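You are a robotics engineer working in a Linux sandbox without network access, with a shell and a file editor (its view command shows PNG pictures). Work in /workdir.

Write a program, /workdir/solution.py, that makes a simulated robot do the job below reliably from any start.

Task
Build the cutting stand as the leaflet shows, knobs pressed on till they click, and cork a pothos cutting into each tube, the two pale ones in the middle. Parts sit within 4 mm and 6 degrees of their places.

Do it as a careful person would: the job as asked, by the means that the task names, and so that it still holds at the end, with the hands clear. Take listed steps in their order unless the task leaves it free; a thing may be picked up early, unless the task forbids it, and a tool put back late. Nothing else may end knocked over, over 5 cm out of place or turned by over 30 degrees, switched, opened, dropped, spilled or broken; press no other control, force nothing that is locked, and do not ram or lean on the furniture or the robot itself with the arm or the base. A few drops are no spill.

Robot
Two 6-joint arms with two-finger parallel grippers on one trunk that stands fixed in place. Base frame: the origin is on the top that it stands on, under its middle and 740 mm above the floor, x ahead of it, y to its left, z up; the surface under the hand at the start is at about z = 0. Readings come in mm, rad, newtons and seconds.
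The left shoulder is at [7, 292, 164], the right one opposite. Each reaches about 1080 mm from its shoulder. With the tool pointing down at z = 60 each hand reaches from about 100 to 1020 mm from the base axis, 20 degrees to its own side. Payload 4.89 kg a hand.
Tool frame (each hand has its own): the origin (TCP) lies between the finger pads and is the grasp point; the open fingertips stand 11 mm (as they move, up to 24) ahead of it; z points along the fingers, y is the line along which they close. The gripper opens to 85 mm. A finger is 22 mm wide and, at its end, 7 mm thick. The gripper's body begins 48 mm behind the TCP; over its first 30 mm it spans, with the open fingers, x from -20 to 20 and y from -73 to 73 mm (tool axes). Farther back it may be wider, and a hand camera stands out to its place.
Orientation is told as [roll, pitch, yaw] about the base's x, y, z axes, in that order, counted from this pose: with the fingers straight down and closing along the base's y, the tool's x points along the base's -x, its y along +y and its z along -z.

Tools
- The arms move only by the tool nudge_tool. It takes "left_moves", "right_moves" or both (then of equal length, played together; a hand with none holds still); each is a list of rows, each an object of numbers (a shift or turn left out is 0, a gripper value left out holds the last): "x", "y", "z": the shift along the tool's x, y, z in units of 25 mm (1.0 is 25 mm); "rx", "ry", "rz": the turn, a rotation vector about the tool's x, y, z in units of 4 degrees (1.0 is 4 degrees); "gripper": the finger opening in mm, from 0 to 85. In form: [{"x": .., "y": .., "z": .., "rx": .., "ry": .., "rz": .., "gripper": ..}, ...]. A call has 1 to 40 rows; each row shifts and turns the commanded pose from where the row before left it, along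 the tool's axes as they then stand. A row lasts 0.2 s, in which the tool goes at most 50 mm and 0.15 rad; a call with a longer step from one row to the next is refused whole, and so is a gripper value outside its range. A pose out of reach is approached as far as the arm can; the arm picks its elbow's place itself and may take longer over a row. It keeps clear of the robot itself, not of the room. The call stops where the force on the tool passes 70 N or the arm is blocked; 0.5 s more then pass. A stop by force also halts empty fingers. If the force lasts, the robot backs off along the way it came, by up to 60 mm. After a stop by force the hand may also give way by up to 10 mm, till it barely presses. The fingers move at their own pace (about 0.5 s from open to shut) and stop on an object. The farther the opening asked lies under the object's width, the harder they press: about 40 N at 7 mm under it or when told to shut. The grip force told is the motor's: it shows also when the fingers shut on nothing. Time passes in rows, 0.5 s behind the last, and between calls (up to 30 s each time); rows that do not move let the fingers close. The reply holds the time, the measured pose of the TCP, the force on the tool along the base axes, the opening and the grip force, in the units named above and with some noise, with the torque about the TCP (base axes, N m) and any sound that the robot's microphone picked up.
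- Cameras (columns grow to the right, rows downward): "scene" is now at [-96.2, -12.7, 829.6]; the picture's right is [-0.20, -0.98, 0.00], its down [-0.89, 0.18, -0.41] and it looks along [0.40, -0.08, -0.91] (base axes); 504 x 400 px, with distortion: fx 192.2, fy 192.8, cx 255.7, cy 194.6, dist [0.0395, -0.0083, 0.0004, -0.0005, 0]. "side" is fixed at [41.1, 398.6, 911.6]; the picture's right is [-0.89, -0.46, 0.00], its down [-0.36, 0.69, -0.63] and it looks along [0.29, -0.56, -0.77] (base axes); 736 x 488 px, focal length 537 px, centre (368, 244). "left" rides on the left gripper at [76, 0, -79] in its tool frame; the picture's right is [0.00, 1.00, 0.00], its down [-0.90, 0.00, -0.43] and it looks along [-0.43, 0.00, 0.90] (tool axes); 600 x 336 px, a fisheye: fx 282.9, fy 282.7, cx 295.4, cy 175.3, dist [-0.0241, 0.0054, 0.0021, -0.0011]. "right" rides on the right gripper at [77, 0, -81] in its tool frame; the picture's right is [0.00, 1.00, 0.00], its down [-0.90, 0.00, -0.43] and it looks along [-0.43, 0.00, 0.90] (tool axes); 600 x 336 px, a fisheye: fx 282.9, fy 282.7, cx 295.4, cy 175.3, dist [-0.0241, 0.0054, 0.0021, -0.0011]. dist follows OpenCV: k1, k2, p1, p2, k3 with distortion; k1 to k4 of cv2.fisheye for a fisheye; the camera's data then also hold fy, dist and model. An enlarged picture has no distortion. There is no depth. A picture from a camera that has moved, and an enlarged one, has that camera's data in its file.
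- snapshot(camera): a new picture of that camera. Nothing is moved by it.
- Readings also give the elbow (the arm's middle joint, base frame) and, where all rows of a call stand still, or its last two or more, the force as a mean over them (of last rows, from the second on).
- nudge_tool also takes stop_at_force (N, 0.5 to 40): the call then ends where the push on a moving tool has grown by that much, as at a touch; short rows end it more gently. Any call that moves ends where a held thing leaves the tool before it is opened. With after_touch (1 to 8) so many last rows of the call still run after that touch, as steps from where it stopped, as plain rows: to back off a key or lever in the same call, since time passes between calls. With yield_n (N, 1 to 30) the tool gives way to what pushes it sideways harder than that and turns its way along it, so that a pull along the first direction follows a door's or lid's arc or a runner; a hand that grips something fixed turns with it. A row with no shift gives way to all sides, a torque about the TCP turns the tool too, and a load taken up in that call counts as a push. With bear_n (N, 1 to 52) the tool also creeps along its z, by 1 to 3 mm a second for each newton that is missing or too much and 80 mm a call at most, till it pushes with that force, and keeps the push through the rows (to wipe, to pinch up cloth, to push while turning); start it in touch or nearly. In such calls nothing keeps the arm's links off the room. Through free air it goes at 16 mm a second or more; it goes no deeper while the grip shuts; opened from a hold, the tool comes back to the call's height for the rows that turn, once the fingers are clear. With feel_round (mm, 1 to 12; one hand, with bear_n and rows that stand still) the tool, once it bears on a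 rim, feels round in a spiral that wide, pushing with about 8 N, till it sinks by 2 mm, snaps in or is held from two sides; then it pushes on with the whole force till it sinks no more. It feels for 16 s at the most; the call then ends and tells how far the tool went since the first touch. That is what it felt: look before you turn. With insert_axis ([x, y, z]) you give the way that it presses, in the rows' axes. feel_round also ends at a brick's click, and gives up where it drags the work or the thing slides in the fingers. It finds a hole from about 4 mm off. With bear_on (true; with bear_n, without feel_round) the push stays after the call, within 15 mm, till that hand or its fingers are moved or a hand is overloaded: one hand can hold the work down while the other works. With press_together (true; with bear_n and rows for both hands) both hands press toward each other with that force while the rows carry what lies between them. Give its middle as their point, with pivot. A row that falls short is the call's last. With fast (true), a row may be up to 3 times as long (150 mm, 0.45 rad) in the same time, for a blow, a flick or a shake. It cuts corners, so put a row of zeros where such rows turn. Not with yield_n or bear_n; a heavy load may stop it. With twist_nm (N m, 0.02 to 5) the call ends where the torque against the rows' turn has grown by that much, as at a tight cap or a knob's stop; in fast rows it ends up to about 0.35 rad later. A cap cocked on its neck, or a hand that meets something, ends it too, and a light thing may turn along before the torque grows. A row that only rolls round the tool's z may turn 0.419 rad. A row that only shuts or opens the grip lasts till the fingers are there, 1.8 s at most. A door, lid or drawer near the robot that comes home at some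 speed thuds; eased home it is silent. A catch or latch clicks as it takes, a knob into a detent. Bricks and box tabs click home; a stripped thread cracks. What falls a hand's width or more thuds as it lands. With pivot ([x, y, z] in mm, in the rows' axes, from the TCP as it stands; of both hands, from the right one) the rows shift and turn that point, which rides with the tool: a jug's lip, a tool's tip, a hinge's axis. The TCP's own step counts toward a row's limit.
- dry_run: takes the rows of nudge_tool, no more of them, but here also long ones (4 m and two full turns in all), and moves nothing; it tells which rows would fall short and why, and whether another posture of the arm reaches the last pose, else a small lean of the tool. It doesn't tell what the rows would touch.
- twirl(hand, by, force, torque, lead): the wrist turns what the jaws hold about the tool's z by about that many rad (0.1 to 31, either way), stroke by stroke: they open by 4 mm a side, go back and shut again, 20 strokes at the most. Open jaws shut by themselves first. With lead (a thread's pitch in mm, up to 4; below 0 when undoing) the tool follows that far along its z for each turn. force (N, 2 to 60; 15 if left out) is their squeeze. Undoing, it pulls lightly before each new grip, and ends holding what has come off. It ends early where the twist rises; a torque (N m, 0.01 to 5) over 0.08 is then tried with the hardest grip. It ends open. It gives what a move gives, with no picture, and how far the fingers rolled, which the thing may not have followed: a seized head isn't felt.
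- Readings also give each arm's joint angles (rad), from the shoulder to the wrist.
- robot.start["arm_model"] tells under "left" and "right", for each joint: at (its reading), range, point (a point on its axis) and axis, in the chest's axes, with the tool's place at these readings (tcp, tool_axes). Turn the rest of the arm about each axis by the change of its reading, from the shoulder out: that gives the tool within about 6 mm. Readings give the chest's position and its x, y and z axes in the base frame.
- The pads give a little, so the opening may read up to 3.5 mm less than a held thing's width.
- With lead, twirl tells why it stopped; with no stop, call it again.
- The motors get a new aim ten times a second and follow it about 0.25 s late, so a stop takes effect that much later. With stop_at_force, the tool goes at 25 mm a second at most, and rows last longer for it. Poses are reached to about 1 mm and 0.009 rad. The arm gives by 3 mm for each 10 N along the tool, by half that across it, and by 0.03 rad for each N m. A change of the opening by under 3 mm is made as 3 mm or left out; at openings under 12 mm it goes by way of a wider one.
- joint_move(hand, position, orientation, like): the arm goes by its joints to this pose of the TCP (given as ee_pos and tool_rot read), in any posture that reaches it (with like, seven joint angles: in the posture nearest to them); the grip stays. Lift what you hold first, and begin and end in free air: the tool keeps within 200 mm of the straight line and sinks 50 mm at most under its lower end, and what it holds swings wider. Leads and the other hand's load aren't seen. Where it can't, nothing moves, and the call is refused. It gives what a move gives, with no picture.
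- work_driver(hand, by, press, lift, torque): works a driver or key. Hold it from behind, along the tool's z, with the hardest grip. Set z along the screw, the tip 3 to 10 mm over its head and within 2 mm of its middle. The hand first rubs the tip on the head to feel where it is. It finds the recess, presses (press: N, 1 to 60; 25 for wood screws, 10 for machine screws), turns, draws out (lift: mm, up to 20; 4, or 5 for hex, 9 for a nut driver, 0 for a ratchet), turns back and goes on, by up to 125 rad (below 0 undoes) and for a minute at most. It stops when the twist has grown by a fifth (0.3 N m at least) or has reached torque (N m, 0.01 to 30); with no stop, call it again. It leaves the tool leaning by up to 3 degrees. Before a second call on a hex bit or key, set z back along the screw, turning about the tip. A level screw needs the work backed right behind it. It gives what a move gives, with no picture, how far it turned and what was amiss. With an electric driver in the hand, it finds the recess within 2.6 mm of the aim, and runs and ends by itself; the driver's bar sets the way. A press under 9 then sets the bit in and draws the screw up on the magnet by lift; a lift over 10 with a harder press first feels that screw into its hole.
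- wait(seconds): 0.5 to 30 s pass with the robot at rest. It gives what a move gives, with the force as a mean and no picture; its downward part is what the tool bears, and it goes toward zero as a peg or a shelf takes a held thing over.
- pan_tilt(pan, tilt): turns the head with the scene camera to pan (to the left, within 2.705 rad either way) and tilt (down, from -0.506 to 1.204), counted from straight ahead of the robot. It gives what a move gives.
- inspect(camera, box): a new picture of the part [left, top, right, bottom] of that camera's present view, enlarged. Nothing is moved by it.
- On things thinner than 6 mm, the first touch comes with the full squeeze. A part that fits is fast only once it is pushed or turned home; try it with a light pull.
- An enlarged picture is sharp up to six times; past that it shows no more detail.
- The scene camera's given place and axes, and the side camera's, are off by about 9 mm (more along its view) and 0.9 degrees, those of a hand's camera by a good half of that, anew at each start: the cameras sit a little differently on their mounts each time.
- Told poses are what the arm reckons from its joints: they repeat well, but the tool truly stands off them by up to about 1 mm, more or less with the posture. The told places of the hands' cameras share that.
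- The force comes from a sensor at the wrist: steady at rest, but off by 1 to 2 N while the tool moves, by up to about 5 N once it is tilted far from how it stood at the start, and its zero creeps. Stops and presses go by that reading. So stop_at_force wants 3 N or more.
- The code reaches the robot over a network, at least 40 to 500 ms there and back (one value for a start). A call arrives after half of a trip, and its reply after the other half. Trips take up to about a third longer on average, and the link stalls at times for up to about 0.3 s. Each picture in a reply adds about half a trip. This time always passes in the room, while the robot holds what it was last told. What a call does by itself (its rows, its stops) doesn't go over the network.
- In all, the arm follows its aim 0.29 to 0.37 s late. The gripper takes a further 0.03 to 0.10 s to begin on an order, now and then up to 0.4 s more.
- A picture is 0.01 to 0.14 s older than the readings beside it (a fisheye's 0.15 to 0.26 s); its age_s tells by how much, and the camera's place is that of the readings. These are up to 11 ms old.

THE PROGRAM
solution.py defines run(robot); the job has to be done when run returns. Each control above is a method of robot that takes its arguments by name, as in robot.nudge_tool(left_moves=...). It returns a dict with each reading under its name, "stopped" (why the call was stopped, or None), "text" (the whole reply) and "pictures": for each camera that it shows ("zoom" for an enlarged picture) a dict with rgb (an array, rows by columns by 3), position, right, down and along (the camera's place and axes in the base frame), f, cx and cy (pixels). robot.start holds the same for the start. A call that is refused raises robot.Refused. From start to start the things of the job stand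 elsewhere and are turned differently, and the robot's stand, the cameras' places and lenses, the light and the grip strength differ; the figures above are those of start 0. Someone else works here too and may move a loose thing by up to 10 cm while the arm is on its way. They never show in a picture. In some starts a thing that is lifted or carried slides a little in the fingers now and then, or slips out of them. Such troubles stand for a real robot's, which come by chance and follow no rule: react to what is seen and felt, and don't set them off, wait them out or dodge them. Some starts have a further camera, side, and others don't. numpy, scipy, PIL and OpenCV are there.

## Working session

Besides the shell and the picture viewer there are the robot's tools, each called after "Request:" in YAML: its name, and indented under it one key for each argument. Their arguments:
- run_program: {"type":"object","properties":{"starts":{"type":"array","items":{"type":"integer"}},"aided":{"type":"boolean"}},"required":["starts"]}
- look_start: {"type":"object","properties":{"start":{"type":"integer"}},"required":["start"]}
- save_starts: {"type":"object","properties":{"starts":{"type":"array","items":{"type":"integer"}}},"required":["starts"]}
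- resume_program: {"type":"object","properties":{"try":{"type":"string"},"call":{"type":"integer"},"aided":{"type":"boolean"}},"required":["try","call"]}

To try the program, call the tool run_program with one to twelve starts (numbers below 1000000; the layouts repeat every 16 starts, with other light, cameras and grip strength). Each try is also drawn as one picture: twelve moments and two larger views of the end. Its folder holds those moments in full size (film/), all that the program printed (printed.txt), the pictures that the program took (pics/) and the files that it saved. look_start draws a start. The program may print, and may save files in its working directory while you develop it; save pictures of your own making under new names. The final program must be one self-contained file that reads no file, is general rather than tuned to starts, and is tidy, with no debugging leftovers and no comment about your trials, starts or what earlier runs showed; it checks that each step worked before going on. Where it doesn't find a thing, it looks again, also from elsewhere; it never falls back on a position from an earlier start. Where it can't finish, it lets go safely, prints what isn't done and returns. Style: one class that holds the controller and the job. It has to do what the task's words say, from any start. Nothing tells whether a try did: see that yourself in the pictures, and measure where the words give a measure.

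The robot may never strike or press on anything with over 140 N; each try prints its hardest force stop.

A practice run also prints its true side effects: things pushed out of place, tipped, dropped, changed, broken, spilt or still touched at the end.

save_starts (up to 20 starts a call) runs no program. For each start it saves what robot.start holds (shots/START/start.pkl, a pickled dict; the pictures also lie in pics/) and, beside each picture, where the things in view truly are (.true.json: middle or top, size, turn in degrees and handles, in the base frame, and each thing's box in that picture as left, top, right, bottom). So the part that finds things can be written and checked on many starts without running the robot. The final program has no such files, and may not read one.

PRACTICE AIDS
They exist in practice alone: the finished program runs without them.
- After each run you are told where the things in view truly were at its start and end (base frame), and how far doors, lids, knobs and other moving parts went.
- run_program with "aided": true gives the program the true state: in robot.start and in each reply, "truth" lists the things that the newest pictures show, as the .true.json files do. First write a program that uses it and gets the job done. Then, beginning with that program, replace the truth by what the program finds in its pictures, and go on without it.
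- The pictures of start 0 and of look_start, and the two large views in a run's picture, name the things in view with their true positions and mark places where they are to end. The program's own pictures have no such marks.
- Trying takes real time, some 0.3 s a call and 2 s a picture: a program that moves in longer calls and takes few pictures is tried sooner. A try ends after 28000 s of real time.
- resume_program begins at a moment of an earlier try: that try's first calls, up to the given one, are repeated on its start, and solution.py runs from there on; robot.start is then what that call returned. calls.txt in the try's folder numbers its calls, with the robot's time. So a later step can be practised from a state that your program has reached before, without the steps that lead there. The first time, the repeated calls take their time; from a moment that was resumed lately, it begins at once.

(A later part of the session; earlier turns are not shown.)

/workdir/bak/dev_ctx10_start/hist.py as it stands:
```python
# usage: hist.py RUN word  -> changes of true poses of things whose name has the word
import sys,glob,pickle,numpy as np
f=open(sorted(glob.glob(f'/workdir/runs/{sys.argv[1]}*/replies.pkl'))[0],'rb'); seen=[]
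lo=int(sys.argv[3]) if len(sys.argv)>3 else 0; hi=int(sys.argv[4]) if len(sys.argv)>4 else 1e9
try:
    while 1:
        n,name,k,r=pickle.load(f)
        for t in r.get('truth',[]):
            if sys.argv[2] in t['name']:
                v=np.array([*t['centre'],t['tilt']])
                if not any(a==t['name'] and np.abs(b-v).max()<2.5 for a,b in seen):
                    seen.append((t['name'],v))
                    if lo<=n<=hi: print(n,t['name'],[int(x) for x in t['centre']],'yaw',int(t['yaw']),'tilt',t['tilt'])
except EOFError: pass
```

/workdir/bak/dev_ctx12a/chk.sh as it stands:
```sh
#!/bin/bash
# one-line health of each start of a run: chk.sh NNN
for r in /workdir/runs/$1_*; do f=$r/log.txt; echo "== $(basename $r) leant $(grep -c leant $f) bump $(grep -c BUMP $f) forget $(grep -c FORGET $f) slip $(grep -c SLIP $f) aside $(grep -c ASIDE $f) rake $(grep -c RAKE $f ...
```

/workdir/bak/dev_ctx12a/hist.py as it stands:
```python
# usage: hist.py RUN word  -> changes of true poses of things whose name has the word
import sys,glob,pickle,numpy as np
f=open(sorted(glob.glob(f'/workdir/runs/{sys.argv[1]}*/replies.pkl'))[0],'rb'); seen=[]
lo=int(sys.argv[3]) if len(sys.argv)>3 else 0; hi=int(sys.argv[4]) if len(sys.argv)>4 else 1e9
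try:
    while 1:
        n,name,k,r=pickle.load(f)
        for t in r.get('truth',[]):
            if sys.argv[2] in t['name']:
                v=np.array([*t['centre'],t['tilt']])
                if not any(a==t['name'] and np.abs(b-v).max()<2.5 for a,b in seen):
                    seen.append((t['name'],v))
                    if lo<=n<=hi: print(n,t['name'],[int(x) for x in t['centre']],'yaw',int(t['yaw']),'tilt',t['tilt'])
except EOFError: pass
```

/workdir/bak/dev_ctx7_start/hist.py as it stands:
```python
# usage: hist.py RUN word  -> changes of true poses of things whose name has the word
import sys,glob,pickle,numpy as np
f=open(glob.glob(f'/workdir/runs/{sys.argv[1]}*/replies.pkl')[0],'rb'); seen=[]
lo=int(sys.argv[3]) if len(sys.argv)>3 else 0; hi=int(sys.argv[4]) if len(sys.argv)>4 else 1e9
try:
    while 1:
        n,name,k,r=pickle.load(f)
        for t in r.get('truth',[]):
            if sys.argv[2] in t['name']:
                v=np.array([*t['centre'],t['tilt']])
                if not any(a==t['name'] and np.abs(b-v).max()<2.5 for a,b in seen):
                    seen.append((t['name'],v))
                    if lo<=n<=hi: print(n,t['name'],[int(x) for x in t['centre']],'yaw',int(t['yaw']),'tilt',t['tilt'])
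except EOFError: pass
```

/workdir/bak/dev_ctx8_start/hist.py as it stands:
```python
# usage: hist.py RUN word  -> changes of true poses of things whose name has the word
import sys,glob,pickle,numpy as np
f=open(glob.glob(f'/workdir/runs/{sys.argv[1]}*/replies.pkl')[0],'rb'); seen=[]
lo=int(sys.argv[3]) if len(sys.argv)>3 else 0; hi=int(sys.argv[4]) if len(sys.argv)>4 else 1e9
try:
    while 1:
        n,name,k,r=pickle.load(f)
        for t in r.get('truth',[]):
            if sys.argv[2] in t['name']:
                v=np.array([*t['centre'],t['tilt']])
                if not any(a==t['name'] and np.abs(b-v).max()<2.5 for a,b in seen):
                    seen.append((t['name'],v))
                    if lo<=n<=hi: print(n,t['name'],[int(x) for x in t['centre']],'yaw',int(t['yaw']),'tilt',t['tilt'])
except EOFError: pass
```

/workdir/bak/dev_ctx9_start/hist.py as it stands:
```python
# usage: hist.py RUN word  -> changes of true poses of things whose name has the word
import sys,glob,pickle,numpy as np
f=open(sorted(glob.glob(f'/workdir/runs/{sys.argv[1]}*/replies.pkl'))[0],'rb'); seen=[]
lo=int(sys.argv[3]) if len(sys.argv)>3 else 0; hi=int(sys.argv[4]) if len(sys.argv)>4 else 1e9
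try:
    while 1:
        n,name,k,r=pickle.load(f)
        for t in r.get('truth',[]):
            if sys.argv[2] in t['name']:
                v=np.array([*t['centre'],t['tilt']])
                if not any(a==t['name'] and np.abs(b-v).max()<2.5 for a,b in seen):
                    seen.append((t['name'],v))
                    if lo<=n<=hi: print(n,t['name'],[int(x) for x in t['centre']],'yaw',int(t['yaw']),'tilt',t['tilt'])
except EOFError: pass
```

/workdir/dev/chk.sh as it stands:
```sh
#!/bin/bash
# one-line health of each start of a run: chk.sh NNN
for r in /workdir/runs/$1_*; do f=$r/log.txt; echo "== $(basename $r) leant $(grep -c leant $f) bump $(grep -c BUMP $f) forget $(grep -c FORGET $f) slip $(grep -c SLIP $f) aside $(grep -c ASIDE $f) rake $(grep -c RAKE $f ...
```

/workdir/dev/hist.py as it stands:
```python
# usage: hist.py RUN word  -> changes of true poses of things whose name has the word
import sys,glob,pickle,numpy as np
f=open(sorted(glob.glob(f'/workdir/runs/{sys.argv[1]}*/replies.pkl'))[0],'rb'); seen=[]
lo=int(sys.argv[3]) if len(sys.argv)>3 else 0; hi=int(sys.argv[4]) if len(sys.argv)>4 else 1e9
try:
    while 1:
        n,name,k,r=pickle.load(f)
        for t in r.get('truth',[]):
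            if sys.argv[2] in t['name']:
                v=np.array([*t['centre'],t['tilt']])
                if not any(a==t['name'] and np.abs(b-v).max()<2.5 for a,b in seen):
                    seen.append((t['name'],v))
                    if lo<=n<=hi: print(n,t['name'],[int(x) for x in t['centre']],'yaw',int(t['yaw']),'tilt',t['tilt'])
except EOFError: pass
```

Request:
run_program:
  starts: [65,66,68,70,76,79]
  aided: true

```text
start 65: the program ran to its end; ended at 1388 s after 522 calls; force stops 0; side effects: none; picture: runs/049_start65/film.png
truly, at the start (base frame, mm): stand plinth middle [360.0, -61.0, 14.0], turned -88.0 degrees; wooden upright middle [457.0, 76.0, 9.0], turned 94.0 degrees; wooden upright middle [459.0, -173.0, 9.0], turned -101.0 degrees; tube rail middle [229.0, -70.0, 8.0], turned -89.0 degrees; glass tube middle [209.0, 183.0, 79.0], turned 90.0 degrees; glass tube middle [265.0, 184.0, 79.0], turned 90.0 degrees; glass tube middle [321.0, 184.0, 79.0], turned 90.0 degrees; glass tube middle [377.0, 184.0, 79.0], turned 90.0 degrees; dark pothos cutting middle [303.0, -261.0, 15.0], turned 82.0 degrees; pale pothos cutting middle [225.0, -372.0, 19.0], turned 24.0 degrees; pale pothos cutting middle [457.0, -321.0, 101.0], turned -172.0 degrees; dark pothos cutting middle [568.0, -301.0, 14.0], turned -131.0 degrees; brass knob middle [101.0, 106.0, 12.0], turned 169.0 degrees; brass knob middle [156.0, 42.0, 12.0], turned 129.0 degrees; cutting stand leaflet middle [630.0, -38.0, 133.0], turned -90.0 degrees; cutting holder middle [354.0, -320.0, 51.0], turned -90.0 degrees
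truly, at the end (base frame, mm): stand plinth middle [360.0, -61.0, 14.0], turned -88.0 degrees; wooden upright middle [355.0, 94.0, 76.0], turned 92.0 degrees; wooden upright middle [365.0, -216.0, 76.0], turned -89.0 degrees; tube rail middle [360.0, -61.0, 121.0], turned -88.0 degrees; glass tube middle [362.0, -160.0, 83.0], turned 62.0 degrees; glass tube middle [361.0, -93.0, 83.0], turned 67.0 degrees; glass tube middle [358.0, -28.0, 83.0], turned 63.0 degrees; glass tube middle [357.0, 38.0, 83.0], turned 62.0 degrees; dark pothos cutting middle [356.0, 37.0, 159.0], turned 126.0 degrees; pale pothos cutting middle [356.0, -96.0, 154.0], turned -152.0 degrees; pale pothos cutting middle [363.0, -32.0, 154.0], turned -41.0 degrees; dark pothos cutting middle [362.0, -160.0, 159.0], turned -122.0 degrees; brass knob middle [355.0, 94.0, 140.0], turned -159.0 degrees; brass knob middle [365.0, -216.0, 140.0], turned 131.0 degrees

start 66: the program ran to its end; ended at 1236 s after 487 calls; force stops 0; side effects: none; picture: runs/049_start66/film.png
truly, at the start (base frame, mm): stand plinth middle [362.0, -53.0, 14.0], turned -87.0 degrees; wooden upright middle [458.0, 42.0, 9.0], turned 97.0 degrees; wooden upright middle [484.0, -117.0, 9.0], turned -83.0 degrees; tube rail middle [206.0, -24.0, 8.0], turned -93.0 degrees; glass tube middle [361.0, 229.0, 79.0], turned 87.0 degrees; glass tube middle [417.0, 226.0, 79.0], turned 87.0 degrees; glass tube middle [473.0, 224.0, 79.0], turned 87.0 degrees; glass tube middle [529.0, 221.0, 79.0], turned 87.0 degrees; dark pothos cutting middle [196.0, -24.0, 30.0], turned -139.0 degrees; pale pothos cutting middle [149.0, -172.0, 19.0], turned 46.0 degrees; pale pothos cutting middle [547.0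, -376.0, 11.0], turned 169.0 degrees; dark pothos cutting middle [505.0, -414.0, 26.0], turned 103.0 degrees; brass knob middle [254.0, 196.0, 12.0], turned 152.0 degrees; brass knob middle [109.0, 197.0, 12.0], turned 109.0 degrees; cutting stand leaflet middle [629.0, -53.0, 133.0], turned -88.0 degrees; tube holder middle [445.0, 225.0, 21.0], turned -93.0 degrees
truly, at the end (base frame, mm): stand plinth middle [362.0, -53.0, 14.0], turned -87.0 degrees; wooden upright middle [355.0, 102.0, 76.0], turned 93.0 degrees; wooden upright middle [369.0, -208.0, 76.0], turned -87.0 degrees; tube rail middle [361.0, -54.0, 121.0], turned -87.0 degrees; glass tube middle [357.0, 46.0, 83.0], turned 63.0 degrees; glass tube middle [360.0, -20.0, 83.0], turned 63.0 degrees; glass tube middle [363.0, -86.0, 83.0], turned 47.0 degrees; glass tube middle [366.0, -153.0, 83.0], turned 48.0 degrees; dark pothos cutting middle [357.0, 45.0, 159.0], turned 173.0 degrees; pale pothos cutting middle [355.0, -23.0, 154.0], turned -152.0 degrees; pale pothos cutting middle [365.0, -91.0, 154.0], turned -60.0 degrees; dark pothos cutting middle [366.0, -152.0, 159.0], turned -127.0 degrees; brass knob middle [355.0, 101.0, 140.0], turned 7.0 degrees; brass knob middle [369.0, -208.0, 140.0], turned 14.0 degrees

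start 68: the program ran to its end; ended at 1349 s after 535 calls; force stops 0; side effects: none; picture: runs/049_start68/film.png
truly, at the start (base frame, mm): stand plinth middle [346.0, 52.0, 14.0], turned -94.0 degrees; wooden upright middle [457.0, 191.0, 9.0], turned 96.0 degrees; wooden upright middle [471.0, -41.0, 9.0], turned -92.0 degrees; tube rail middle [229.0, 9.0, 8.0], turned -89.0 degrees; glass tube middle [266.0, 348.0, 79.0], turned 88.0 degrees; glass tube middle [322.0, 347.0, 79.0], turned 88.0 degrees; glass tube middle [378.0, 345.0, 79.0], turned 88.0 degrees; glass tube middle [434.0, 343.0, 79.0], turned 88.0 degrees; dark pothos cutting middle [153.0, -123.0, 14.0], turned -133.0 degrees; pale pothos cutting middle [114.0, 23.0, 33.0], turned 48.0 degrees; pale pothos cutting middle [626.0, -215.0, 12.0], turned -6.0 degrees; dark pothos cutting middle [357.0, -277.0, 21.0], turned -151.0 degrees; brass knob middle [91.0, 25.0, 12.0], turned 49.0 degrees; brass knob middle [88.0, 195.0, 12.0], turned 147.0 degrees; board stack leaflet middle [628.0, 610.0, 133.0], turned -90.0 degrees; spacer batten middle [496.0, 530.0, 10.0], turned -180.0 degrees
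truly, at the end (base frame, mm): stand plinth middle [346.0, 52.0, 14.0], turned -94.0 degrees; wooden upright middle [336.0, -103.0, 76.0], turned -94.0 degrees; wooden upright middle [356.0, 207.0, 76.0], turned 86.0 degrees; tube rail middle [346.0, 52.0, 121.0], turned -94.0 degrees; glass tube middle [351.0, 151.0, 83.0], turned 42.0 degrees; glass tube middle [348.0, 86.0, 83.0], turned 42.0 degrees; glass tube middle [343.0, 19.0, 83.0], turned 42.0 degrees; glass tube middle [339.0, -47.0, 83.0], turned 41.0 degrees; dark pothos cutting middle [351.0, 151.0, 159.0], turned 46.0 degrees; pale pothos cutting middle [349.0, 80.0, 154.0], turned -81.0 degrees; pale pothos cutting middle [345.0, 25.0, 154.0], turned 69.0 degrees; dark pothos cutting middle [340.0, -47.0, 159.0], turned -134.0 degrees; brass knob middle [356.0, 207.0, 140.0], turned 30.0 degrees; brass knob middle [336.0, -103.0, 140.0], turned 144.0 degrees

start 70: the program ran to its end; ended at 2420 s after 877 calls; force stops 0; side effects: none; picture: runs/049_start70/film.png
truly, at the start (base frame, mm): stand plinth middle [368.0, -77.0, 14.0], turned -90.0 degrees; wooden upright middle [490.0, 39.0, 9.0], turned 91.0 degrees; wooden upright middle [473.0, -107.0, 9.0], turned -88.0 degrees; tube rail middle [221.0, -21.0, 8.0], turned -83.0 degrees; glass tube middle [312.0, 195.0, 79.0], turned 89.0 degrees; glass tube middle [368.0, 194.0, 79.0], turned 89.0 degrees; glass tube middle [424.0, 193.0, 79.0], turned 89.0 degrees; glass tube middle [480.0, 191.0, 79.0], turned 89.0 degrees; dark pothos cutting middle [153.0, -11.0, 19.0], turned -115.0 degrees; pale pothos cutting middle [358.0, -154.0, 36.0], turned -78.0 degrees; pale pothos cutting middle [483.0, -331.0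, 101.0], turned -158.0 degrees; dark pothos cutting middle [192.0, -271.0, 14.0], turned 125.0 degrees; brass knob middle [224.0, 226.0, 12.0], turned -137.0 degrees; brass knob middle [107.0, -109.0, 12.0], turned -120.0 degrees; board stack leaflet middle [628.0, 510.0, 133.0], turned -90.0 degrees; cutting stand leaflet middle [628.0, -60.0, 133.0], turned -90.0 degrees
truly, at the end (base frame, mm): stand plinth middle [368.0, -77.0, 14.0], turned -90.0 degrees; wooden upright middle [435.0, -195.0, 33.0], turned 148.0 degrees; wooden upright middle [369.0, 78.0, 76.0], turned 90.0 degrees; tube rail middle [446.0, -23.0, 43.0], turned -112.0 degrees; glass tube middle [312.0, 195.0, 79.0], turned 89.0 degrees; glass tube middle [368.0, 194.0, 79.0], turned 89.0 degrees; glass tube middle [424.0, 193.0, 79.0], turned 89.0 degrees; glass tube middle [480.0, 191.0, 79.0], turned 89.0 degrees; dark pothos cutting middle [548.0, -475.0, 14.0], turned 128.0 degrees; pale pothos cutting middle [387.0, -471.0, 12.0], turned -69.0 degrees; pale pothos cutting middle [482.0, -324.0, 101.0], turned -175.0 degrees; dark pothos cutting middle [175.0, -262.0, 14.0], turned 129.0 degrees; brass knob middle [239.0, -82.0, 12.0], turned 160.0 degrees; brass knob middle [208.0, -285.0, 12.0], turned -116.0 degrees
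Not done: the knob, -155 mm from the plinth's middle.
Not done: the knob, 155 mm from the plinth's middle.
Not done: the tube, -99 mm from the plinth's middle.
Not done: the tube, -33 mm from the plinth's middle.
Not done: the tube, 33 mm from the plinth's middle.
Not done: the tube, 99 mm from the plinth's middle.
Not done: the dark cutting, 99 mm from the plinth's middle.
Not done: the pale cutting, 33 mm from the plinth's middle.
Not done: the pale cutting, -33 mm from the plinth's middle.
Not done: the dark cutting, -99 mm from the plinth's middle.

start 76: the program ran to its end; ended at 1233 s after 481 calls; force stops 0; side effects: none; picture: runs/049_start76/film.png
truly, at the start (base frame, mm): stand plinth middle [345.0, -44.0, 14.0], turned -95.0 degrees; wooden upright middle [468.0, 42.0, 9.0], turned 96.0 degrees; wooden upright middle [469.0, -172.0, 9.0], turned -64.0 degrees; tube rail middle [234.0, -68.0, 8.0], turned -90.0 degrees; glass tube middle [331.0, 212.0, 79.0], turned 90.0 degrees; glass tube middle [387.0, 212.0, 79.0], turned 90.0 degrees; glass tube middle [443.0, 212.0, 79.0], turned 90.0 degrees; glass tube middle [499.0, 211.0, 79.0], turned 90.0 degrees; dark pothos cutting middle [424.0, -254.0, 62.0], turned -161.0 degrees; pale pothos cutting middle [75.0, -183.0, 19.0], turned -28.0 degrees; pale pothos cutting middle [541.0, -330.0, 19.0], turned -152.0 degrees; dark pothos cutting middle [344.0, -398.0, 69.0], turned -98.0 degrees; brass knob middle [64.0, 207.0, 12.0], turned 18.0 degrees; brass knob middle [158.0, 91.0, 12.0], turned -15.0 degrees; cutting stand leaflet middle [639.0, -53.0, 133.0], turned -90.0 degrees; cutting holder middle [354.0, -320.0, 51.0], turned -90.0 degrees
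truly, at the end (base frame, mm): stand plinth middle [345.0, -44.0, 14.0], turned -95.0 degrees; wooden upright middle [359.0, 111.0, 76.0], turned 85.0 degrees; wooden upright middle [332.0, -198.0, 76.0], turned -95.0 degrees; tube rail middle [346.0, -44.0, 121.0], turned -95.0 degrees; glass tube middle [337.0, -142.0, 83.0], turned 54.0 degrees; glass tube middle [342.0, -76.0, 83.0], turned 55.0 degrees; glass tube middle [349.0, -10.0, 83.0], turned 55.0 degrees; glass tube middle [355.0, 55.0, 83.0], turned 70.0 degrees; dark pothos cutting middle [338.0, -142.0, 159.0], turned -155.0 degrees; pale pothos cutting middle [343.0, -10.0, 154.0], turned 178.0 degrees; pale pothos cutting middle [347.0, -79.0, 154.0], turned -35.0 degrees; dark pothos cutting middle [355.0, 55.0, 159.0], turned -50.0 degrees; brass knob middle [359.0, 111.0, 140.0], turned 43.0 degrees; brass knob middle [332.0, -198.0, 140.0], turned -19.0 degrees

start 79: the program ran to its end; ended at 2672 s after 921 calls; force stops 0; side effects: cs cutting2 broken; cs cutting3 broken; picture: runs/049_start79/film.png
truly, at the start (base frame, mm): stand plinth middle [352.0, -82.0, 14.0], turned -89.0 degrees; wooden upright middle [475.0, 66.0, 9.0], turned 94.0 degrees; wooden upright middle [443.0, -175.0, 9.0], turned -90.0 degrees; tube rail middle [229.0, -70.0, 8.0], turned -89.0 degrees; glass tube middle [271.0, 194.0, 79.0], turned 92.0 degrees; glass tube middle [326.0, 196.0, 79.0], turned 92.0 degrees; glass tube middle [382.0, 198.0, 79.0], turned 92.0 degrees; glass tube middle [438.0, 200.0, 79.0], turned 92.0 degrees; dark pothos cutting middle [267.0, -374.0, 14.0], turned -80.0 degrees; pale pothos cutting middle [81.0, -196.0, 19.0], turned -53.0 degrees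; pale pothos cutting middle [486.0, -278.0, 19.0], turned 163.0 degrees; dark pothos cutting middle [183.0, -191.0, 14.0], turned 33.0 degrees; brass knob middle [202.0, 209.0, 12.0], turned -133.0 degrees; brass knob middle [86.0, -4.0, 12.0], turned 174.0 degrees; cutting stand leaflet middle [628.0, -60.0, 133.0], turned -90.0 degrees; tube holder middle [354.0, 197.0, 21.0], turned -88.0 degrees
truly, at the end (base frame, mm): stand plinth middle [352.0, -82.0, 14.0], turned -89.0 degrees; wooden upright middle [354.0, -237.0, 76.0], turned -90.0 degrees; wooden upright middle [351.0, 73.0, 76.0], turned 90.0 degrees; tube rail middle [352.0, -82.0, 121.0], turned -89.0 degrees; glass tube middle [353.0, -180.0, 83.0], turned 61.0 degrees; glass tube middle [353.0, -114.0, 83.0], turned 61.0 degrees; glass tube middle [352.0, -48.0, 83.0], turned 60.0 degrees; glass tube middle [351.0, 17.0, 83.0], turned 61.0 degrees; dark pothos cutting middle [155.0, -598.0, 14.0], turned -85.0 degrees; pale pothos cutting middle [347.0, -51.0, 154.0], turned -152.0 degrees; pale pothos cutting middle [359.0, -116.0, 154.0], turned -18.0 degrees; dark pothos cutting middle [350.0, 17.0, 159.0], turned -94.0 degrees; brass knob middle [354.0, -237.0, 141.0], turned -163.0 degrees; brass knob middle [351.0, 73.0, 140.0], turned 51.0 degrees
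Not done: the dark cutting, -99 mm from the plinth's middle.
```

```bash
cd /workdir; dev/chk.sh 049 | cut -c1-220; grep -h "^real" runs/049*/log.txt; sort -k2 -n /tmp/mon.txt | tail -2; python dev/lint.py solution.py | wc -l
```

```text
== 049_start65 leant 0 bump 0 forget 0 slip 1 aside 5 rake 0 shove 4 graspfail 0 noway 0 search 0 reach 20 thud 0 real 1532 cpu 277 peakMB 342
-0.1 20.8 0.5 0.1 1.6 1.6 -0.2 0.2 -0.6 -0.7 5.9 -1.3 5.5 3.2 
== 049_start66 leant 0 bump 0 forget 1 slip 1 aside 3 rake 0 shove 0 graspfail 0 noway 0 search 0 reach 17 thud 0 real 1394 cpu 253 peakMB 342
0.4 20.4 -0.1 0.2 13.8 5.2 1.9 -0.0 3.6 -0.3 0.2 3.9 3.6 6.9 6.6 
== 049_start68 leant 0 bump 0 forget 1 slip 0 aside 3 rake 0 shove 0 graspfail 0 noway 1 search 3 reach 17 thud 1 real 1508 cpu 275 peakMB 340
17.3 8.3 0.7 0.7 0.1 1.4 2.3 0.0 -0.1 -0.1 -0.2 3.3 5.0 2.1 6.9 
== 049_start70 leant 0 bump 0 forget 2 slip 0 aside 4 rake 0 shove 0 graspfail 0 noway 0 search 1 reach 17 thud 0 real 2890 cpu 386 peakMB 341
-0.1 1.0 -0.2 10.6 14.2 2.3 10.8 3.7 -9.0 -9.0 -9.8 -9.5 -8.7 -10.4 -9.0 -8.8 -9.3 -8.2 -8.1 13.1 -8.6 -8.4 -8.6 -9.4 -10.2 -8.5 -8.8 -8.4 -9.5 -8.1 -10.5 -9.0 
Not done: the knob, -155 mm from the plinth's middle.
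Not done: the knob, 155 mm from the plinth's middle.
Not done: the tube, -99 mm from the plinth's middle.
Not done: the tube, -33 mm from the plinth's middle.
Not done: the tube, 33 mm from the plinth's middle.
Not done: the tube, 99 mm from the plinth's middle.
Not done: the dark cutting, 99 mm from the plinth's middle.
Not done: the pale cutting, 33 mm from the plinth's middle.
Not done: the pale cutting, -33 mm from the plinth's middle.
Not done: the dark cutting, -99 mm from the plinth's middle.
== 049_start76 leant 0 bump 0 forget 0 slip 0 aside 3 rake 0 shove 4 graspfail 0 noway 2 search 0 reach 18 thud 1 real 1407 cpu 283 peakMB 330
0.0 1.3 -0.1 1.0 1.6 -0.2 -0.3 0.1 -0.1 4.9 3.4 0.2 5.4 
== 049_start79 leant 0 bump 0 forget 6 slip 1 aside 40 rake 25 shove 6 graspfail 1 noway 6 search 8 reach 44 thud 1 real 2892 cpu 774 peakMB 330
0.1 -0.2 0.2 1.4 2.1 3.8 -0.1 -0.2 0.1 5.8 6.1 4.1 
Not done: the dark cutting, -99 mm from the plinth's middle.
real 1532 cpu 277 peakMB 342
real 1394 cpu 253 peakMB 342
real 1508 cpu 275 peakMB 340
real 2890 cpu 386 peakMB 341
real 1407 cpu 283 peakMB 330
real 2892 cpu 774 peakMB 330
29sort: cannot read: /tmp/mon.txt: No such file or directory
```

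```bash
cd /workdir; awk '/^STEP 3/{f=1} f' runs/049_start70/log.txt | grep -v "heights\|corked\|bore \|    knob\|HOLD" | cut -c1-230 | head -120
```

```text
STEP 3
  examine knob 11 (105.9 -109.5 -0.0|z 0.00 0.00 1.00|yaw 0.2) 0.77 [0.3 0.2]
  reach knob 11 right w 24 46 tilt 0 (105.9 -109.5 30.0|z 0.00 0.00 -1.00|yaw -89.8) score 4.0 [ 0.  0. 60.]
   #174 r 1 {} [149.1, -68.9, 79.7] F [1.5, -0.3, 0.9] w 46.4 0.1 
  in place 0.69
   #177 r 10 {'stop_at_force': 10} [106.0, -109.7, 30.5] F [1.1, -0.7, -0.1] w 46.4 0.0 
   #178 r 1 {} [106.0, -109.6, 30.4] F [1.3, -0.2, 0.2] w 24.0 36.1 
  track rail 7 0.65 [-0.32 -0.03 -0.61]
   #182 r 1 {'stop_at_force': 8} [364.9, -232.4, 176.8] F [0.9, -0.1, -0.3] w 24.0 36.3 
  bias [ 0.5 -0.4 -0.6]
   #183 r 1 {'stop_at_force': 8} [364.1, -231.4, 173.5] F [1.4, 0.0, 0.2] w 24.0 36.0 
   #184 r 12 {'stop_at_force': 8} [363.9, -231.5, 169.0] F [0.4, -0.3, 0.7] w 24.0 35.7 stopped in row 5 (right hand): FORCE
  left to go 10.6 [-0.5  0.5]
   #185 r 2 {'bear_n': 10, 'feel_round': 5, 'insert_axis': [-0.011999712002073594, -0.00399970133756584, 0.999920001450655]} [363.2, -226.2, 169.1] F [0.5, -0.5, 7.8] w 24.0 36.1 the right tool went since the first touch: [-0.9, 5
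  follow plinth 2 (367.4 -76.8 0.0|z 0.00 0.00 1.00|yaw 89.7) 0.91 [0.1 0.8]
  track rail 7 0.94 [-0.4   0.15 -0.72]
  see hold 3 0.75 [ -5.5  -0.2  -1.3  -0.  -28.6   0. ] [(0.43, 2), (0.66, 18), (0.18, 15), (0.75, 29), (0.36, 33), (0.74, 45), (0.5, 46), (0.59, 59), (0.47, 59), (0.39, 78), (0.39, 78)]
   #200 r 5 {'stop_at_force': 8} [373.1, -233.4, 175.5] F [-0.2, -0.7, -1.4] w 24.0 36.2 
  bias [0.1 0.6 0.2]
   #201 r 1 {'stop_at_force': 8} [373.3, -234.5, 171.0] F [0.1, -0.4, -0.6] w 24.0 36.1 
   #202 r 12 {'stop_at_force': 8} [373.4, -234.5, 170.5] F [0.0, -0.5, -0.2] w 24.0 36.3 stopped in row 4 (right hand): FORCE
  left to go 14.2 [ 0.4 -0.5]
   #203 r 2 {'bear_n': 10, 'feel_round': 5, 'insert_axis': [-0.4907932796825328, 0.0017425509398079492, 0.8712743082030395]} [372.4, -238.7, 166.7] F [-1.4, 1.1, 6.4] w 24.0 36.6 the right tool went since the first touch: [-1.1, -
   #204 r 10 {'stop_at_force': 8} [372.2, -238.7, 158.6] F [-0.6, 0.3, -0.9] w 23.1 34.8 stopped in row 7 (right hand): FORCE
  left to go 2.3 [-0.8 -4.7]
   #205 r 1 {} [372.2, -238.7, 158.6] F [-0.1, 0.2, -0.4] w 46.4 0.1 
   #207 r 1 {} [395.9, -246.0, 202.3] F [-0.2, -0.5, -1.0] w 13.6 0.0 
   #209 r 8 {'stop_at_force': 4} [364.4, -232.6, 169.2] F [0.8, -0.2, 0.5] w 13.6 0.0 
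  touch -5.6
  no click
   #212 r 8 {'stop_at_force': 4} [364.1, -232.3, 169.5] F [0.4, 0.5, 0.6] w 13.6 0.1 
  touch -5.3
  examine knob 11 (364.2 -231.7 151.0|z 0.00 -0.00 -1.00|yaw 0.0) 0.0 [ 23. 180.]
  FORGET knob 11 [ 364. -232.  128.]
  discover knob []
  search knob [ 313. -249.   18.]
  discover knob [(0.91, '(205.9 -283.7 0.0|z 0.00 0.00 1.00|yaw -0.0)'), (0.18, '(194.6 -264.2 28.0|z 0.00 0.00 1.00|yaw -0.0)'), (0.14, '(233.0 -301.5 28.0|z 0.00 0.00 1.00|yaw 0.0)'), (0.12, '(215.1 -281.1 28.0|z 0.00 0.00 1.00|
  examine knob 10 (223.0 225.5 -0.0|z 0.00 0.00 1.00|yaw -0.0) 0.8 [0.9 0.1]
  reach knob 10 left w 24 46 tilt 20 (219.5 222.0 32.6|z 0.24 0.24 -0.94|yaw -135.0) score 3.63 [ 0.  0. 60.]
   #233 l 1 {} [313.6, 319.3, 96.9] F [-2.4, -0.6, 2.5] w 46.4 0.1 
  in place 0.7
   #236 l 10 {'stop_at_force': 10} [217.9, 221.4, 33.8] F [-0.1, 0.9, 0.6] w 46.4 0.0 
   #237 l 1 {} [217.8, 221.4, 33.9] F [-0.1, 1.0, 0.7] w 24.0 36.1 
  track rail 7 0.45 [0.19 0.01 0.34]
   #241 l 1 {'stop_at_force': 8} [357.8, -233.3, 181.3] F [-1.5, 1.4, 0.2] w 24.0 35.3 
  bias [-0.  -0.   0.4]
   #242 l 1 {'stop_at_force': 8} [357.7, -233.6, 176.9] F [-1.0, 1.1, 0.5] w 24.0 35.8 
   #243 l 12 {'stop_at_force': 8} [357.3, -234.1, 172.7] F [-0.4, 1.2, 1.3] w 24.0 35.8 stopped in row 6 (left hand): FORCE
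  left to go 10.8 [-0.5 -0.8]
   #244 l 2 {'bear_n': 10, 'feel_round': 5, 'insert_axis': [0.34852783777316104, 0.00656103542572626, 0.9372754659710811]} [355.5, -236.3, 165.6] F [0.1, 1.5, 1.7] w 24.0 35.7 the left tool went since the first touch: [-2.4, -2.1,
   #245 l 7 {'stop_at_force': 8} [355.5, -236.6, 165.6] F [-0.3, 1.8, 1.8] w 24.0 34.9 stopped in row 4 (left hand): FORCE
  left to go 3.7 [-2.3 -3.3]
   #246 l 1 {} [355.5, -236.6, 165.5] F [-0.1, 1.5, 1.2] w 46.4 0.0 
   #248 l 1 {} [338.3, -240.2, 212.4] F [-0.4, 0.7, -0.3] w 13.3 0.0 
   #250 l 8 {'stop_at_force': 4} [364.1, -231.7, 178.3] F [-1.2, -0.3, 1.7] w 13.6 0.3 stopped in row 8 (left hand): FORCE
  touch 3.5
   #251 l 13 {'stop_at_force': 40} [367.1, -233.9, 174.2] F [1.5, -1.3, 40.7] w 18.0 21.6 
   #253 l 3 {'stop_at_force': 4} [364.4, -232.2, 177.4] F [-0.2, -1.5, 5.0] w 12.1 2.8 stopped in row 3 (left hand): FORCE
  pressed 2.6
  no click
   #256 l 8 {'stop_at_force': 4} [364.2, -232.5, 177.0] F [-0.6, 0.3, 1.3] w 13.9 0.2 stopped in row 8 (left hand): FORCE
  touch 2.2
   #257 l 13 {'stop_at_force': 40} [365.0, -230.6, 167.9] F [-1.8, 5.4, 30.6] w 16.3 14.3 heard: snap
   #259 l 1 {'stop_at_force': 4} [364.2, -231.4, 170.6] F [-0.8, 3.2, 9.5] w 11.6 18.2 stopped in row 1 (left hand): the held thing left the tool; the commanded pose is now the measured one
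  pressed -4.2
  examine knob 10 (366.6 -231.8 125.4|z 0.00 0.00 1.00|yaw 0.0) 0.83 [ 3.5 31. ]
  reach knob 10 left w 24 46 tilt 0 (366.6 -231.8 155.4|z 0.00 0.00 -1.00|yaw -180.0) score 3.56 [ 0.  0. 60.]
   #267 l 1 {} [389.0, -171.8, 200.4] F [-2.7, 0.5, 1.7] w 46.4 0.1 
  in place 0.53
   #270 l 10 {'stop_at_force': 10} [366.8, -232.2, 153.5] F [-0.3, -0.2, 1.5] w 46.4 0.0 
   #271 l 1 {} [366.7, -232.2, 153.7] F [-0.9, -0.8, 0.5] w 23.6 35.9 
  track rail 7 0.06 [-0.1  -0.1  -0.11]
  follow plinth 2 (366.3 -76.8 0.0|z 0.00 0.00 1.00|yaw 89.7) 0.98 [0.8 0.7]
  track rail 7 0.12 [-0.02  0.07 -0.04]
   #283 l 1 {'stop_at_force': 8} [365.5, -232.9, 173.7] F [-0.7, -0.3, 1.1] w 23.1 34.9 
  bias [ 0.1 -1.  -1.6]
   #284 l 1 {'stop_at_force': 8} [365.5, -231.6, 171.2] F [-0.4, -0.7, 0.0] w 23.1 35.2 
   #285 l 12 {'stop_at_force': 8} [365.4, -231.6, 147.3] F [-0.7, 0.8, 0.4] w 23.1 34.9 
  left to go -9.0 [0.  0.3]
  follow plinth 2 (366.4 -76.4 0.0|z 0.00 0.00 1.00|yaw 89.6) 0.85 [0.4 0.1]
  track rail 7 0.15 [-0.03 -0.04 -0.01]
  see hold 3 0.7 [ -3.2  -0.3  -2.4   0.7 -13.9   0.1] [(0.42, 0), (0.7, 14), (0.43, 14), (0.69, 25), (0.53, 28), (0.58, 45), (0.62, 44), (0.74, 59), (0.72, 60), (0.42, 77), (0.55, 78)]
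   #300 l 2 {'stop_at_force': 8} [369.2, -231.2, 173.1] F [-0.3, -0.2, 0.3] w 23.1 35.6 
  bias [0.6 0.2 0.2]
   #301 l 1 {'stop_at_force': 8} [368.4, -231.1, 168.9] F [-0.5, 0.4, 0.5] w 23.1 35.2 
   #302 l 12 {'stop_at_force': 8} [368.5, -230.9, 144.9] F [-0.2, -0.1, 1.3] w 23.1 34.9 
  left to go -9.0 [-0.1  0.5]
  follow plinth 2 (366.2 -76.0 0.0|z 0.00 0.00 1.00|yaw 89.7) 0.85 [0.4 0.1]
  track rail 7 0.13 [1.   0.04 1.66]
  see hold 3 0.76 [ -8.9   0.4  -7.1   0.4 -42.3   0.4] [(0.57, 0), (0.62, 13), (0.46, 14), (0.66, 27), (0.52, 28), (0.76, 43), (0.53, 44), (0.45, 60), (0.7, 61), (0.43, 78), (0.52, 77)]
   #317 l 7 {'stop_at_force': 8} [361.4, -237.7, 167.4] F [1.4, 1.9, 1.3] w 23.1 35.1 
  bias [1.1 1.  0. ]
   #318 l 1 {'stop_at_force': 8} [359.7, -239.0, 163.0] F [1.2, 2.3, 0.8] w 23.1 35.5 
   #319 l 12 {'stop_at_force': 8} [359.7, -239.7, 138.6] F [1.5, 2.0, 0.8] w 23.1 34.7 
  left to go -9.8 [-0.6 -1. ]
  follow plinth 2 (366.3 -76.6 0.0|z 0.00 0.00 1.00|yaw 89.6) 0.84 [0.6 0.1]
   #328 l 10 {'stop_at_force': 4} [238.7, 89.3, 25.7] F [1.1, 0.0, 1.2] w 23.1 35.0 
   #329 l 1 {} [238.7, 89.3, 25.7] F [1.3, 0.0, 1.5] w 46.4 0.1 
  set down knob 10 (240.0 100.0 8.0|z 0.00 0.00 1.00|yaw -90.0)
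  examine knob 10 (240.0 100.0 8.0|z 0.00 0.00 1.00|yaw 0.0) 0.0 [ 0. 90.]
  FORGET knob 10 [240. 100.   8.]
  discover knob [(0.84, '(242.0 71.8 0.0|z 0.00 0.00 1.00|yaw 0.2)'), (0.18, '(250.9 61.5 28.0|z 0.00 0.00 1.00|yaw -0.1)'), (0.07, '(232.5 80.1 28.0|z 0.00 0.00 1.00|yaw 4.6)')]
  examine knob 22 (242.2 72.2 23.0|z -0.00 -0.00 -1.00|yaw -0.0) 0.84 [ 23. 180.]
ASIDE knob 22 0.41
  reach knob 22 right w 24 46 tilt 135 (232.0 62.0 30.5|z 0.50 0.50 -0.71|yaw 45.0) score 0.41 [ 0.  0. 60.]
   #344 r 1 {} [211.3, 78.9, 95.9] F [2.0, 0.3, 0.1] w 46.4 0.0 
  in place 0.9
   #347 r 10 {'stop_at_force': 10} [232.5, 62.0, 30.7] F [1.4, 1.1, -2.0] w 46.4 0.0 
   #348 r 1 {} [232.5, 62.0, 30.7] F [1.6, 1.0, -1.5] w 23.6 36.1 
   #351 r 10 {'stop_at_force': 4} [240.7, 32.7, 26.0] F [0.4, 1.2, 0.4] w 23.6 35.9 
   #352 r 1 {} [240.8, 32.7, 25.0] F [-0.5, 0.8, -2.2] w 46.4 0.0 
  set down knob 22 (240.0 40.0 12.0|z 0.00 1.00 0.00|yaw 180.0)
  examine knob 22 (234.1 39.7 12.0|z 0.01 1.00 0.00|yaw 89.2) 0.65 [ 5.9 45. ]
  reach knob 22 left w 24 46 tilt 75 (234.2 61.8 27.5|z -0.00 -0.26 -0.97|yaw -90.5) score 2.53 [ 0.  0. 60.]
   #367 l 1 {} [233.2, 66.2, 82.0] F [-1.8, 0.7, 0.5] w 46.4 0.1 
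  in place 0.69
   #370 l 10 {'stop_at_force': 10} [233.9, 62.2, 28.3] F [-2.5, 0.4, 1.2] w 46.4 0.0 
   #371 l 1 {} [234.6, 62.2, 28.4] F [-2.6, 0.1, 1.7] w 23.1 35.9 
  track rail 7 0.0 [0. 0. 0.]
  follow plinth 2 (365.8 -77.0 0.0|z 0.00 0.00 1.00|yaw 89.8) 0.84 [0.6 0.3]
```

```bash
cd /workdir; awk '/^STEP 3/{exit} 1' runs/049_start70/log.txt | grep -v "heights\|corked\|bore \|    knob\|HOLD" | cut -c1-230 | tail -62; python dev/hist.py 049_start70 rail 0 330 | cut -c1-160 | head -30;  python dev/hist.py 049_start70 upright 0 330 | cut -c1-160 | head -40; python dev/hist.py 049_start70 knob 170 280 | cut -c1-160 | head -30
```

```text
   #91 r 10 {'stop_at_force': 4} [543.9, -465.5, 29.0] F [0.8, -0.3, 0.1] w 24.0 1.6 
   #92 r 1 {} [543.8, -465.5, 28.9] F [0.2, 0.4, -0.3] w 48.8 0.0 
  set down cutting 12 (540.0 -470.0 17.0|z 0.70 0.70 0.12|yaw -135.0)
CHECKPOINT clear call 93 t 249.9
STEP 0
  examine upright 9 (471.4 -60.0 9.0|z 0.03 -1.00 0.00|yaw -88.1) 0.96 [0.3 0.4]
  reach upright 9 left w 36 58 tilt 60 (473.9 -137.0 28.1|z -0.02 0.50 -0.87|yaw 91.9) score 3.39 [ 0.  0. 60.]
   #99 l 1 {} [418.3, -107.1, 80.5] F [-0.5, 1.9, 0.3] w 58.5 0.1 
  in place 0.98
   #102 l 10 {'stop_at_force': 10} [474.3, -136.7, 28.4] F [0.4, -1.3, 2.2] w 58.5 0.1 
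   #103 l 1 {} [474.3, -136.8, 28.3] F [0.8, -1.1, 1.6] w 36.0 36.9 
  track plinth 2 0.94 [ 0.02 -0.14 -0.1 ]
   #107 l 1 {'stop_at_force': 8} [369.5, 59.7, 128.8] F [1.9, 0.2, 2.4] w 36.0 35.6 
  bias [ 0.9  0.9 -0.1]
   #108 l 1 {'stop_at_force': 8} [368.5, 58.3, 125.3] F [3.0, 0.6, 2.0] w 36.0 36.2 
   #109 l 15 {'stop_at_force': 8} [369.0, 58.4, 104.8] F [2.2, 0.6, 3.0] w 36.0 36.1 stopped in row 13 (left hand): FORCE
  left to go -0.1 [ 0.4 -0.4]
   #110 l 1 {} [369.0, 58.4, 104.7] F [1.6, 0.4, 2.2] w 58.0 0.1 
  seated upright 9 1 0.85 [-0.1  0.6 -0.2 -0.7 -0.2 -0. ]
CHECKPOINT s0 call 112 t 295.9
STEP 1
  examine upright 8 (490.3 -7.9 9.0|z -0.02 1.00 0.00|yaw 91.3) 0.94 [0.5 0.2]
ASIDE upright 8 0.95
  reach upright 8 left w 36 45.0 tilt 72 (488.9 50.2 28.0|z 0.01 -0.31 -0.95|yaw -88.7) score 0.95 [ 0.  0. 60.]
   #119 l 1 {} [296.4, 394.8, 577.8] F [-0.1, -0.1, 0.6] w 44.9 0.0 
  in place 0.97
   #122 l 10 {'stop_at_force': 10} [488.3, 50.5, 27.7] F [-1.0, 0.7, 1.4] w 44.9 0.1 
   #123 l 1 {} [488.3, 50.5, 27.8] F [-1.4, 0.4, 1.6] w 36.0 35.9 
   #126 l 10 {'stop_at_force': 4} [479.5, 8.4, 27.8] F [-1.7, -0.6, 1.3] w 36.0 36.1 stopped in row 10 (left hand): FORCE
   #127 l 1 {} [479.5, 8.4, 27.7] F [-1.6, -0.3, 1.1] w 44.9 0.2 
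  set down upright 8 (480.0 -50.0 9.0|z 0.00 1.00 0.00|yaw 90.0)
  examine upright 8 (479.0 -50.9 9.0|z -0.01 1.00 0.00|yaw 90.6) 0.9 [1.4 0.6]
  reach upright 8 right w 36 58 tilt 60 (478.4 12.1 28.1|z 0.01 -0.50 -0.87|yaw -89.4) score 3.17 [ 0.  0. 60.]
   #134 r 1 {} [460.2, -53.4, 79.4] F [0.5, 0.6, -1.7] w 58.5 0.0 
  in place 0.93
   #137 r 11 {'stop_at_force': 10} [478.8, 11.4, 28.1] F [1.7, 1.1, 2.3] w 58.5 0.1 
   #138 r 1 {} [478.8, 11.4, 28.1] F [1.5, 0.5, 2.1] w 36.0 35.9 
  track plinth 2 0.72 [-0.03  0.01 -0.09]
   #142 r 1 {'stop_at_force': 8} [366.9, -213.1, 114.5] F [3.4, 2.1, 2.2] w 36.0 35.4 
  bias [ 0.3 -0.3  0.2]
   #143 r 1 {'stop_at_force': 8} [366.9, -213.1, 110.2] F [2.9, 2.0, 2.2] w 36.0 36.0 
   #144 r 15 {'stop_at_force': 8} [366.9, -213.3, 91.3] F [2.5, 1.0, 3.2] w 36.0 36.0 stopped in row 12 (right hand): FORCE
  left to go 1.0 [ 0.3 -0.5]
   #145 r 1 {} [366.9, -212.4, 91.1] F [3.1, 2.1, 2.4] w 58.0 0.1 
  seated upright 8 1 0.88 [ 0.3 -0.2  0.1  0.1  0.  -0.1]
CHECKPOINT s1 call 147 t 388.9
STEP 2
  examine rail 7 (219.9 -20.7 0.0|z 0.00 0.00 1.00|yaw 96.9) 1.0 [0.8 0.1]
  reach rail 7 left w 46 68 tilt 0 (219.9 -20.7 24.3|z 0.00 0.00 -1.00|yaw -83.1) score 4.0 [ 0.  0. 60.]
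   #153 l 1 {} [244.4, -175.4, 124.9] F [1.5, 0.0, 2.0] w 67.7 0.0 
  in place 0.98
   #156 l 10 {'stop_at_force': 10} [221.0, -20.5, 23.7] F [-0.9, -0.5, 0.7] w 67.7 0.0 
   #157 l 1 {} [220.8, -20.3, 23.9] F [-0.5, -1.0, 1.0] w 46.1 36.4 
  track plinth 2 -1.0 [0. 0. 0.]
   #161 l 1 {'stop_at_force': 8} [368.6, -76.3, 170.5] F [-0.1, 0.4, 0.0] w 46.1 36.3 
  bias [ 0.9  0.3 -0.4]
   #162 l 1 {'stop_at_force': 8} [367.4, -76.5, 167.1] F [-0.4, 0.1, 0.0] w 46.1 36.4 
   #163 l 20 {'stop_at_force': 8} [367.6, -76.8, 136.7] F [-0.1, 0.4, 1.6] w 46.1 36.5 stopped in row 19 (left hand): FORCE
  left to go -0.2 [-0.1 -0.2]
   #164 l 1 {} [367.6, -76.8, 136.7] F [-0.1, 0.1, 1.2] w 68.3 0.0 
  seated rail 7 1 0.89 [-0.5 -0.1  0.1 -0.1 -0.1  0.2]
CHECKPOINT s2 call 166 t 432.9
1 tube rail [221, -21, 8] yaw -83 tilt 0
158 tube rail [220, -20, 68] yaw -83 tilt 0
159 tube rail [369, -77, 160] yaw -90 tilt 0
161 tube rail [369, -77, 154] yaw -90 tilt 0
162 tube rail [368, -77, 151] yaw -90 tilt 0
163 tube rail [368, -77, 121] yaw -90 tilt 0
185 tube rail [367, -73, 121] yaw -90 tilt 0
203 tube rail [369, -81, 122] yaw -90 tilt 2
259 tube rail [368, -82, 125] yaw -90 tilt 2
272 tube rail [372, -77, 174] yaw -92 tilt 3
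273 tube rail [372, -77, 147] yaw -93 tilt 1
275 tube rail [223, 532, 536] yaw -61 tilt 3
281 tube rail [446, -23, 43] yaw -112 tilt 75
1 wooden upright [490, 39, 9] yaw 91 tilt 90
1 wooden upright [473, -107, 9] yaw -88 tilt 90
104 wooden upright [473, -107, 69] yaw -154 tilt 90
105 wooden upright [369, 79, 106] yaw 90 tilt 0
107 wooden upright [370, 79, 100] yaw 90 tilt 0
108 wooden upright [369, 78, 96] yaw 90 tilt 0
109 wooden upright [369, 78, 76] yaw 90 tilt 0
124 wooden upright [488, 39, 69] yaw 28 tilt 90
125 wooden upright [480, -3, 54] yaw 123 tilt 90
126 wooden upright [480, -3, 9] yaw 146 tilt 90
139 wooden upright [479, -4, 69] yaw 157 tilt 90
140 wooden upright [367, -231, 105] yaw -90 tilt 0
142 wooden upright [367, -231, 99] yaw -90 tilt 0
143 wooden upright [367, -231, 95] yaw -90 tilt 0
144 wooden upright [367, -232, 76] yaw -90 tilt 0
185 wooden upright [367, -229, 76] yaw -90 tilt 3
185 wooden upright [369, 81, 76] yaw 90 tilt 3
203 wooden upright [369, -234, 76] yaw -90 tilt 3
272 wooden upright [368, -234, 136] yaw -92 tilt 2
273 wooden upright [365, -232, 102] yaw -93 tilt 1
275 wooden upright [299, 396, 497] yaw -64 tilt 2
281 wooden upright [435, -195, 33] yaw 148 tilt 64
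179 brass knob [106, -109, 72] yaw -120 tilt 0
180 brass knob [367, -233, 165] yaw -165 tilt 0
182 brass knob [366, -233, 158] yaw -166 tilt 0
183 brass knob [365, -232, 155] yaw -166 tilt 0
184 brass knob [364, -232, 151] yaw -166 tilt 0
185 brass knob [364, -226, 151] yaw -166 tilt 2
186 brass knob [363, -227, 162] yaw -166 tilt 2
187 brass knob [210, -233, 560] yaw 167 tilt 3
193 brass knob [367, -231, 165] yaw 135 tilt 3
200 brass knob [365, -231, 159] yaw 131 tilt 27
201 brass knob [365, -232, 155] yaw 131 tilt 27
203 brass knob [363, -236, 151] yaw 135 tilt 1
204 brass knob [361, -235, 145] yaw 141 tilt 45
205 brass knob [209, -285, 14] yaw -117 tilt 2
238 brass knob [223, 227, 72] yaw -137 tilt 1
244 brass knob [363, -234, 144] yaw -169 tilt 21
251 brass knob [366, -235, 143] yaw -165 tilt 19
252 brass knob [362, -233, 144] yaw -164 tilt 18
257 brass knob [367, -236, 140] yaw -159 tilt 1
260 brass knob [367, -232, 140] yaw -159 tilt 0
272 brass knob [367, -232, 200] yaw -160 tilt 2
273 brass knob [364, -232, 166] yaw -162 tilt 1
275 brass knob [297, 396, 561] yaw -132 tilt 2
```

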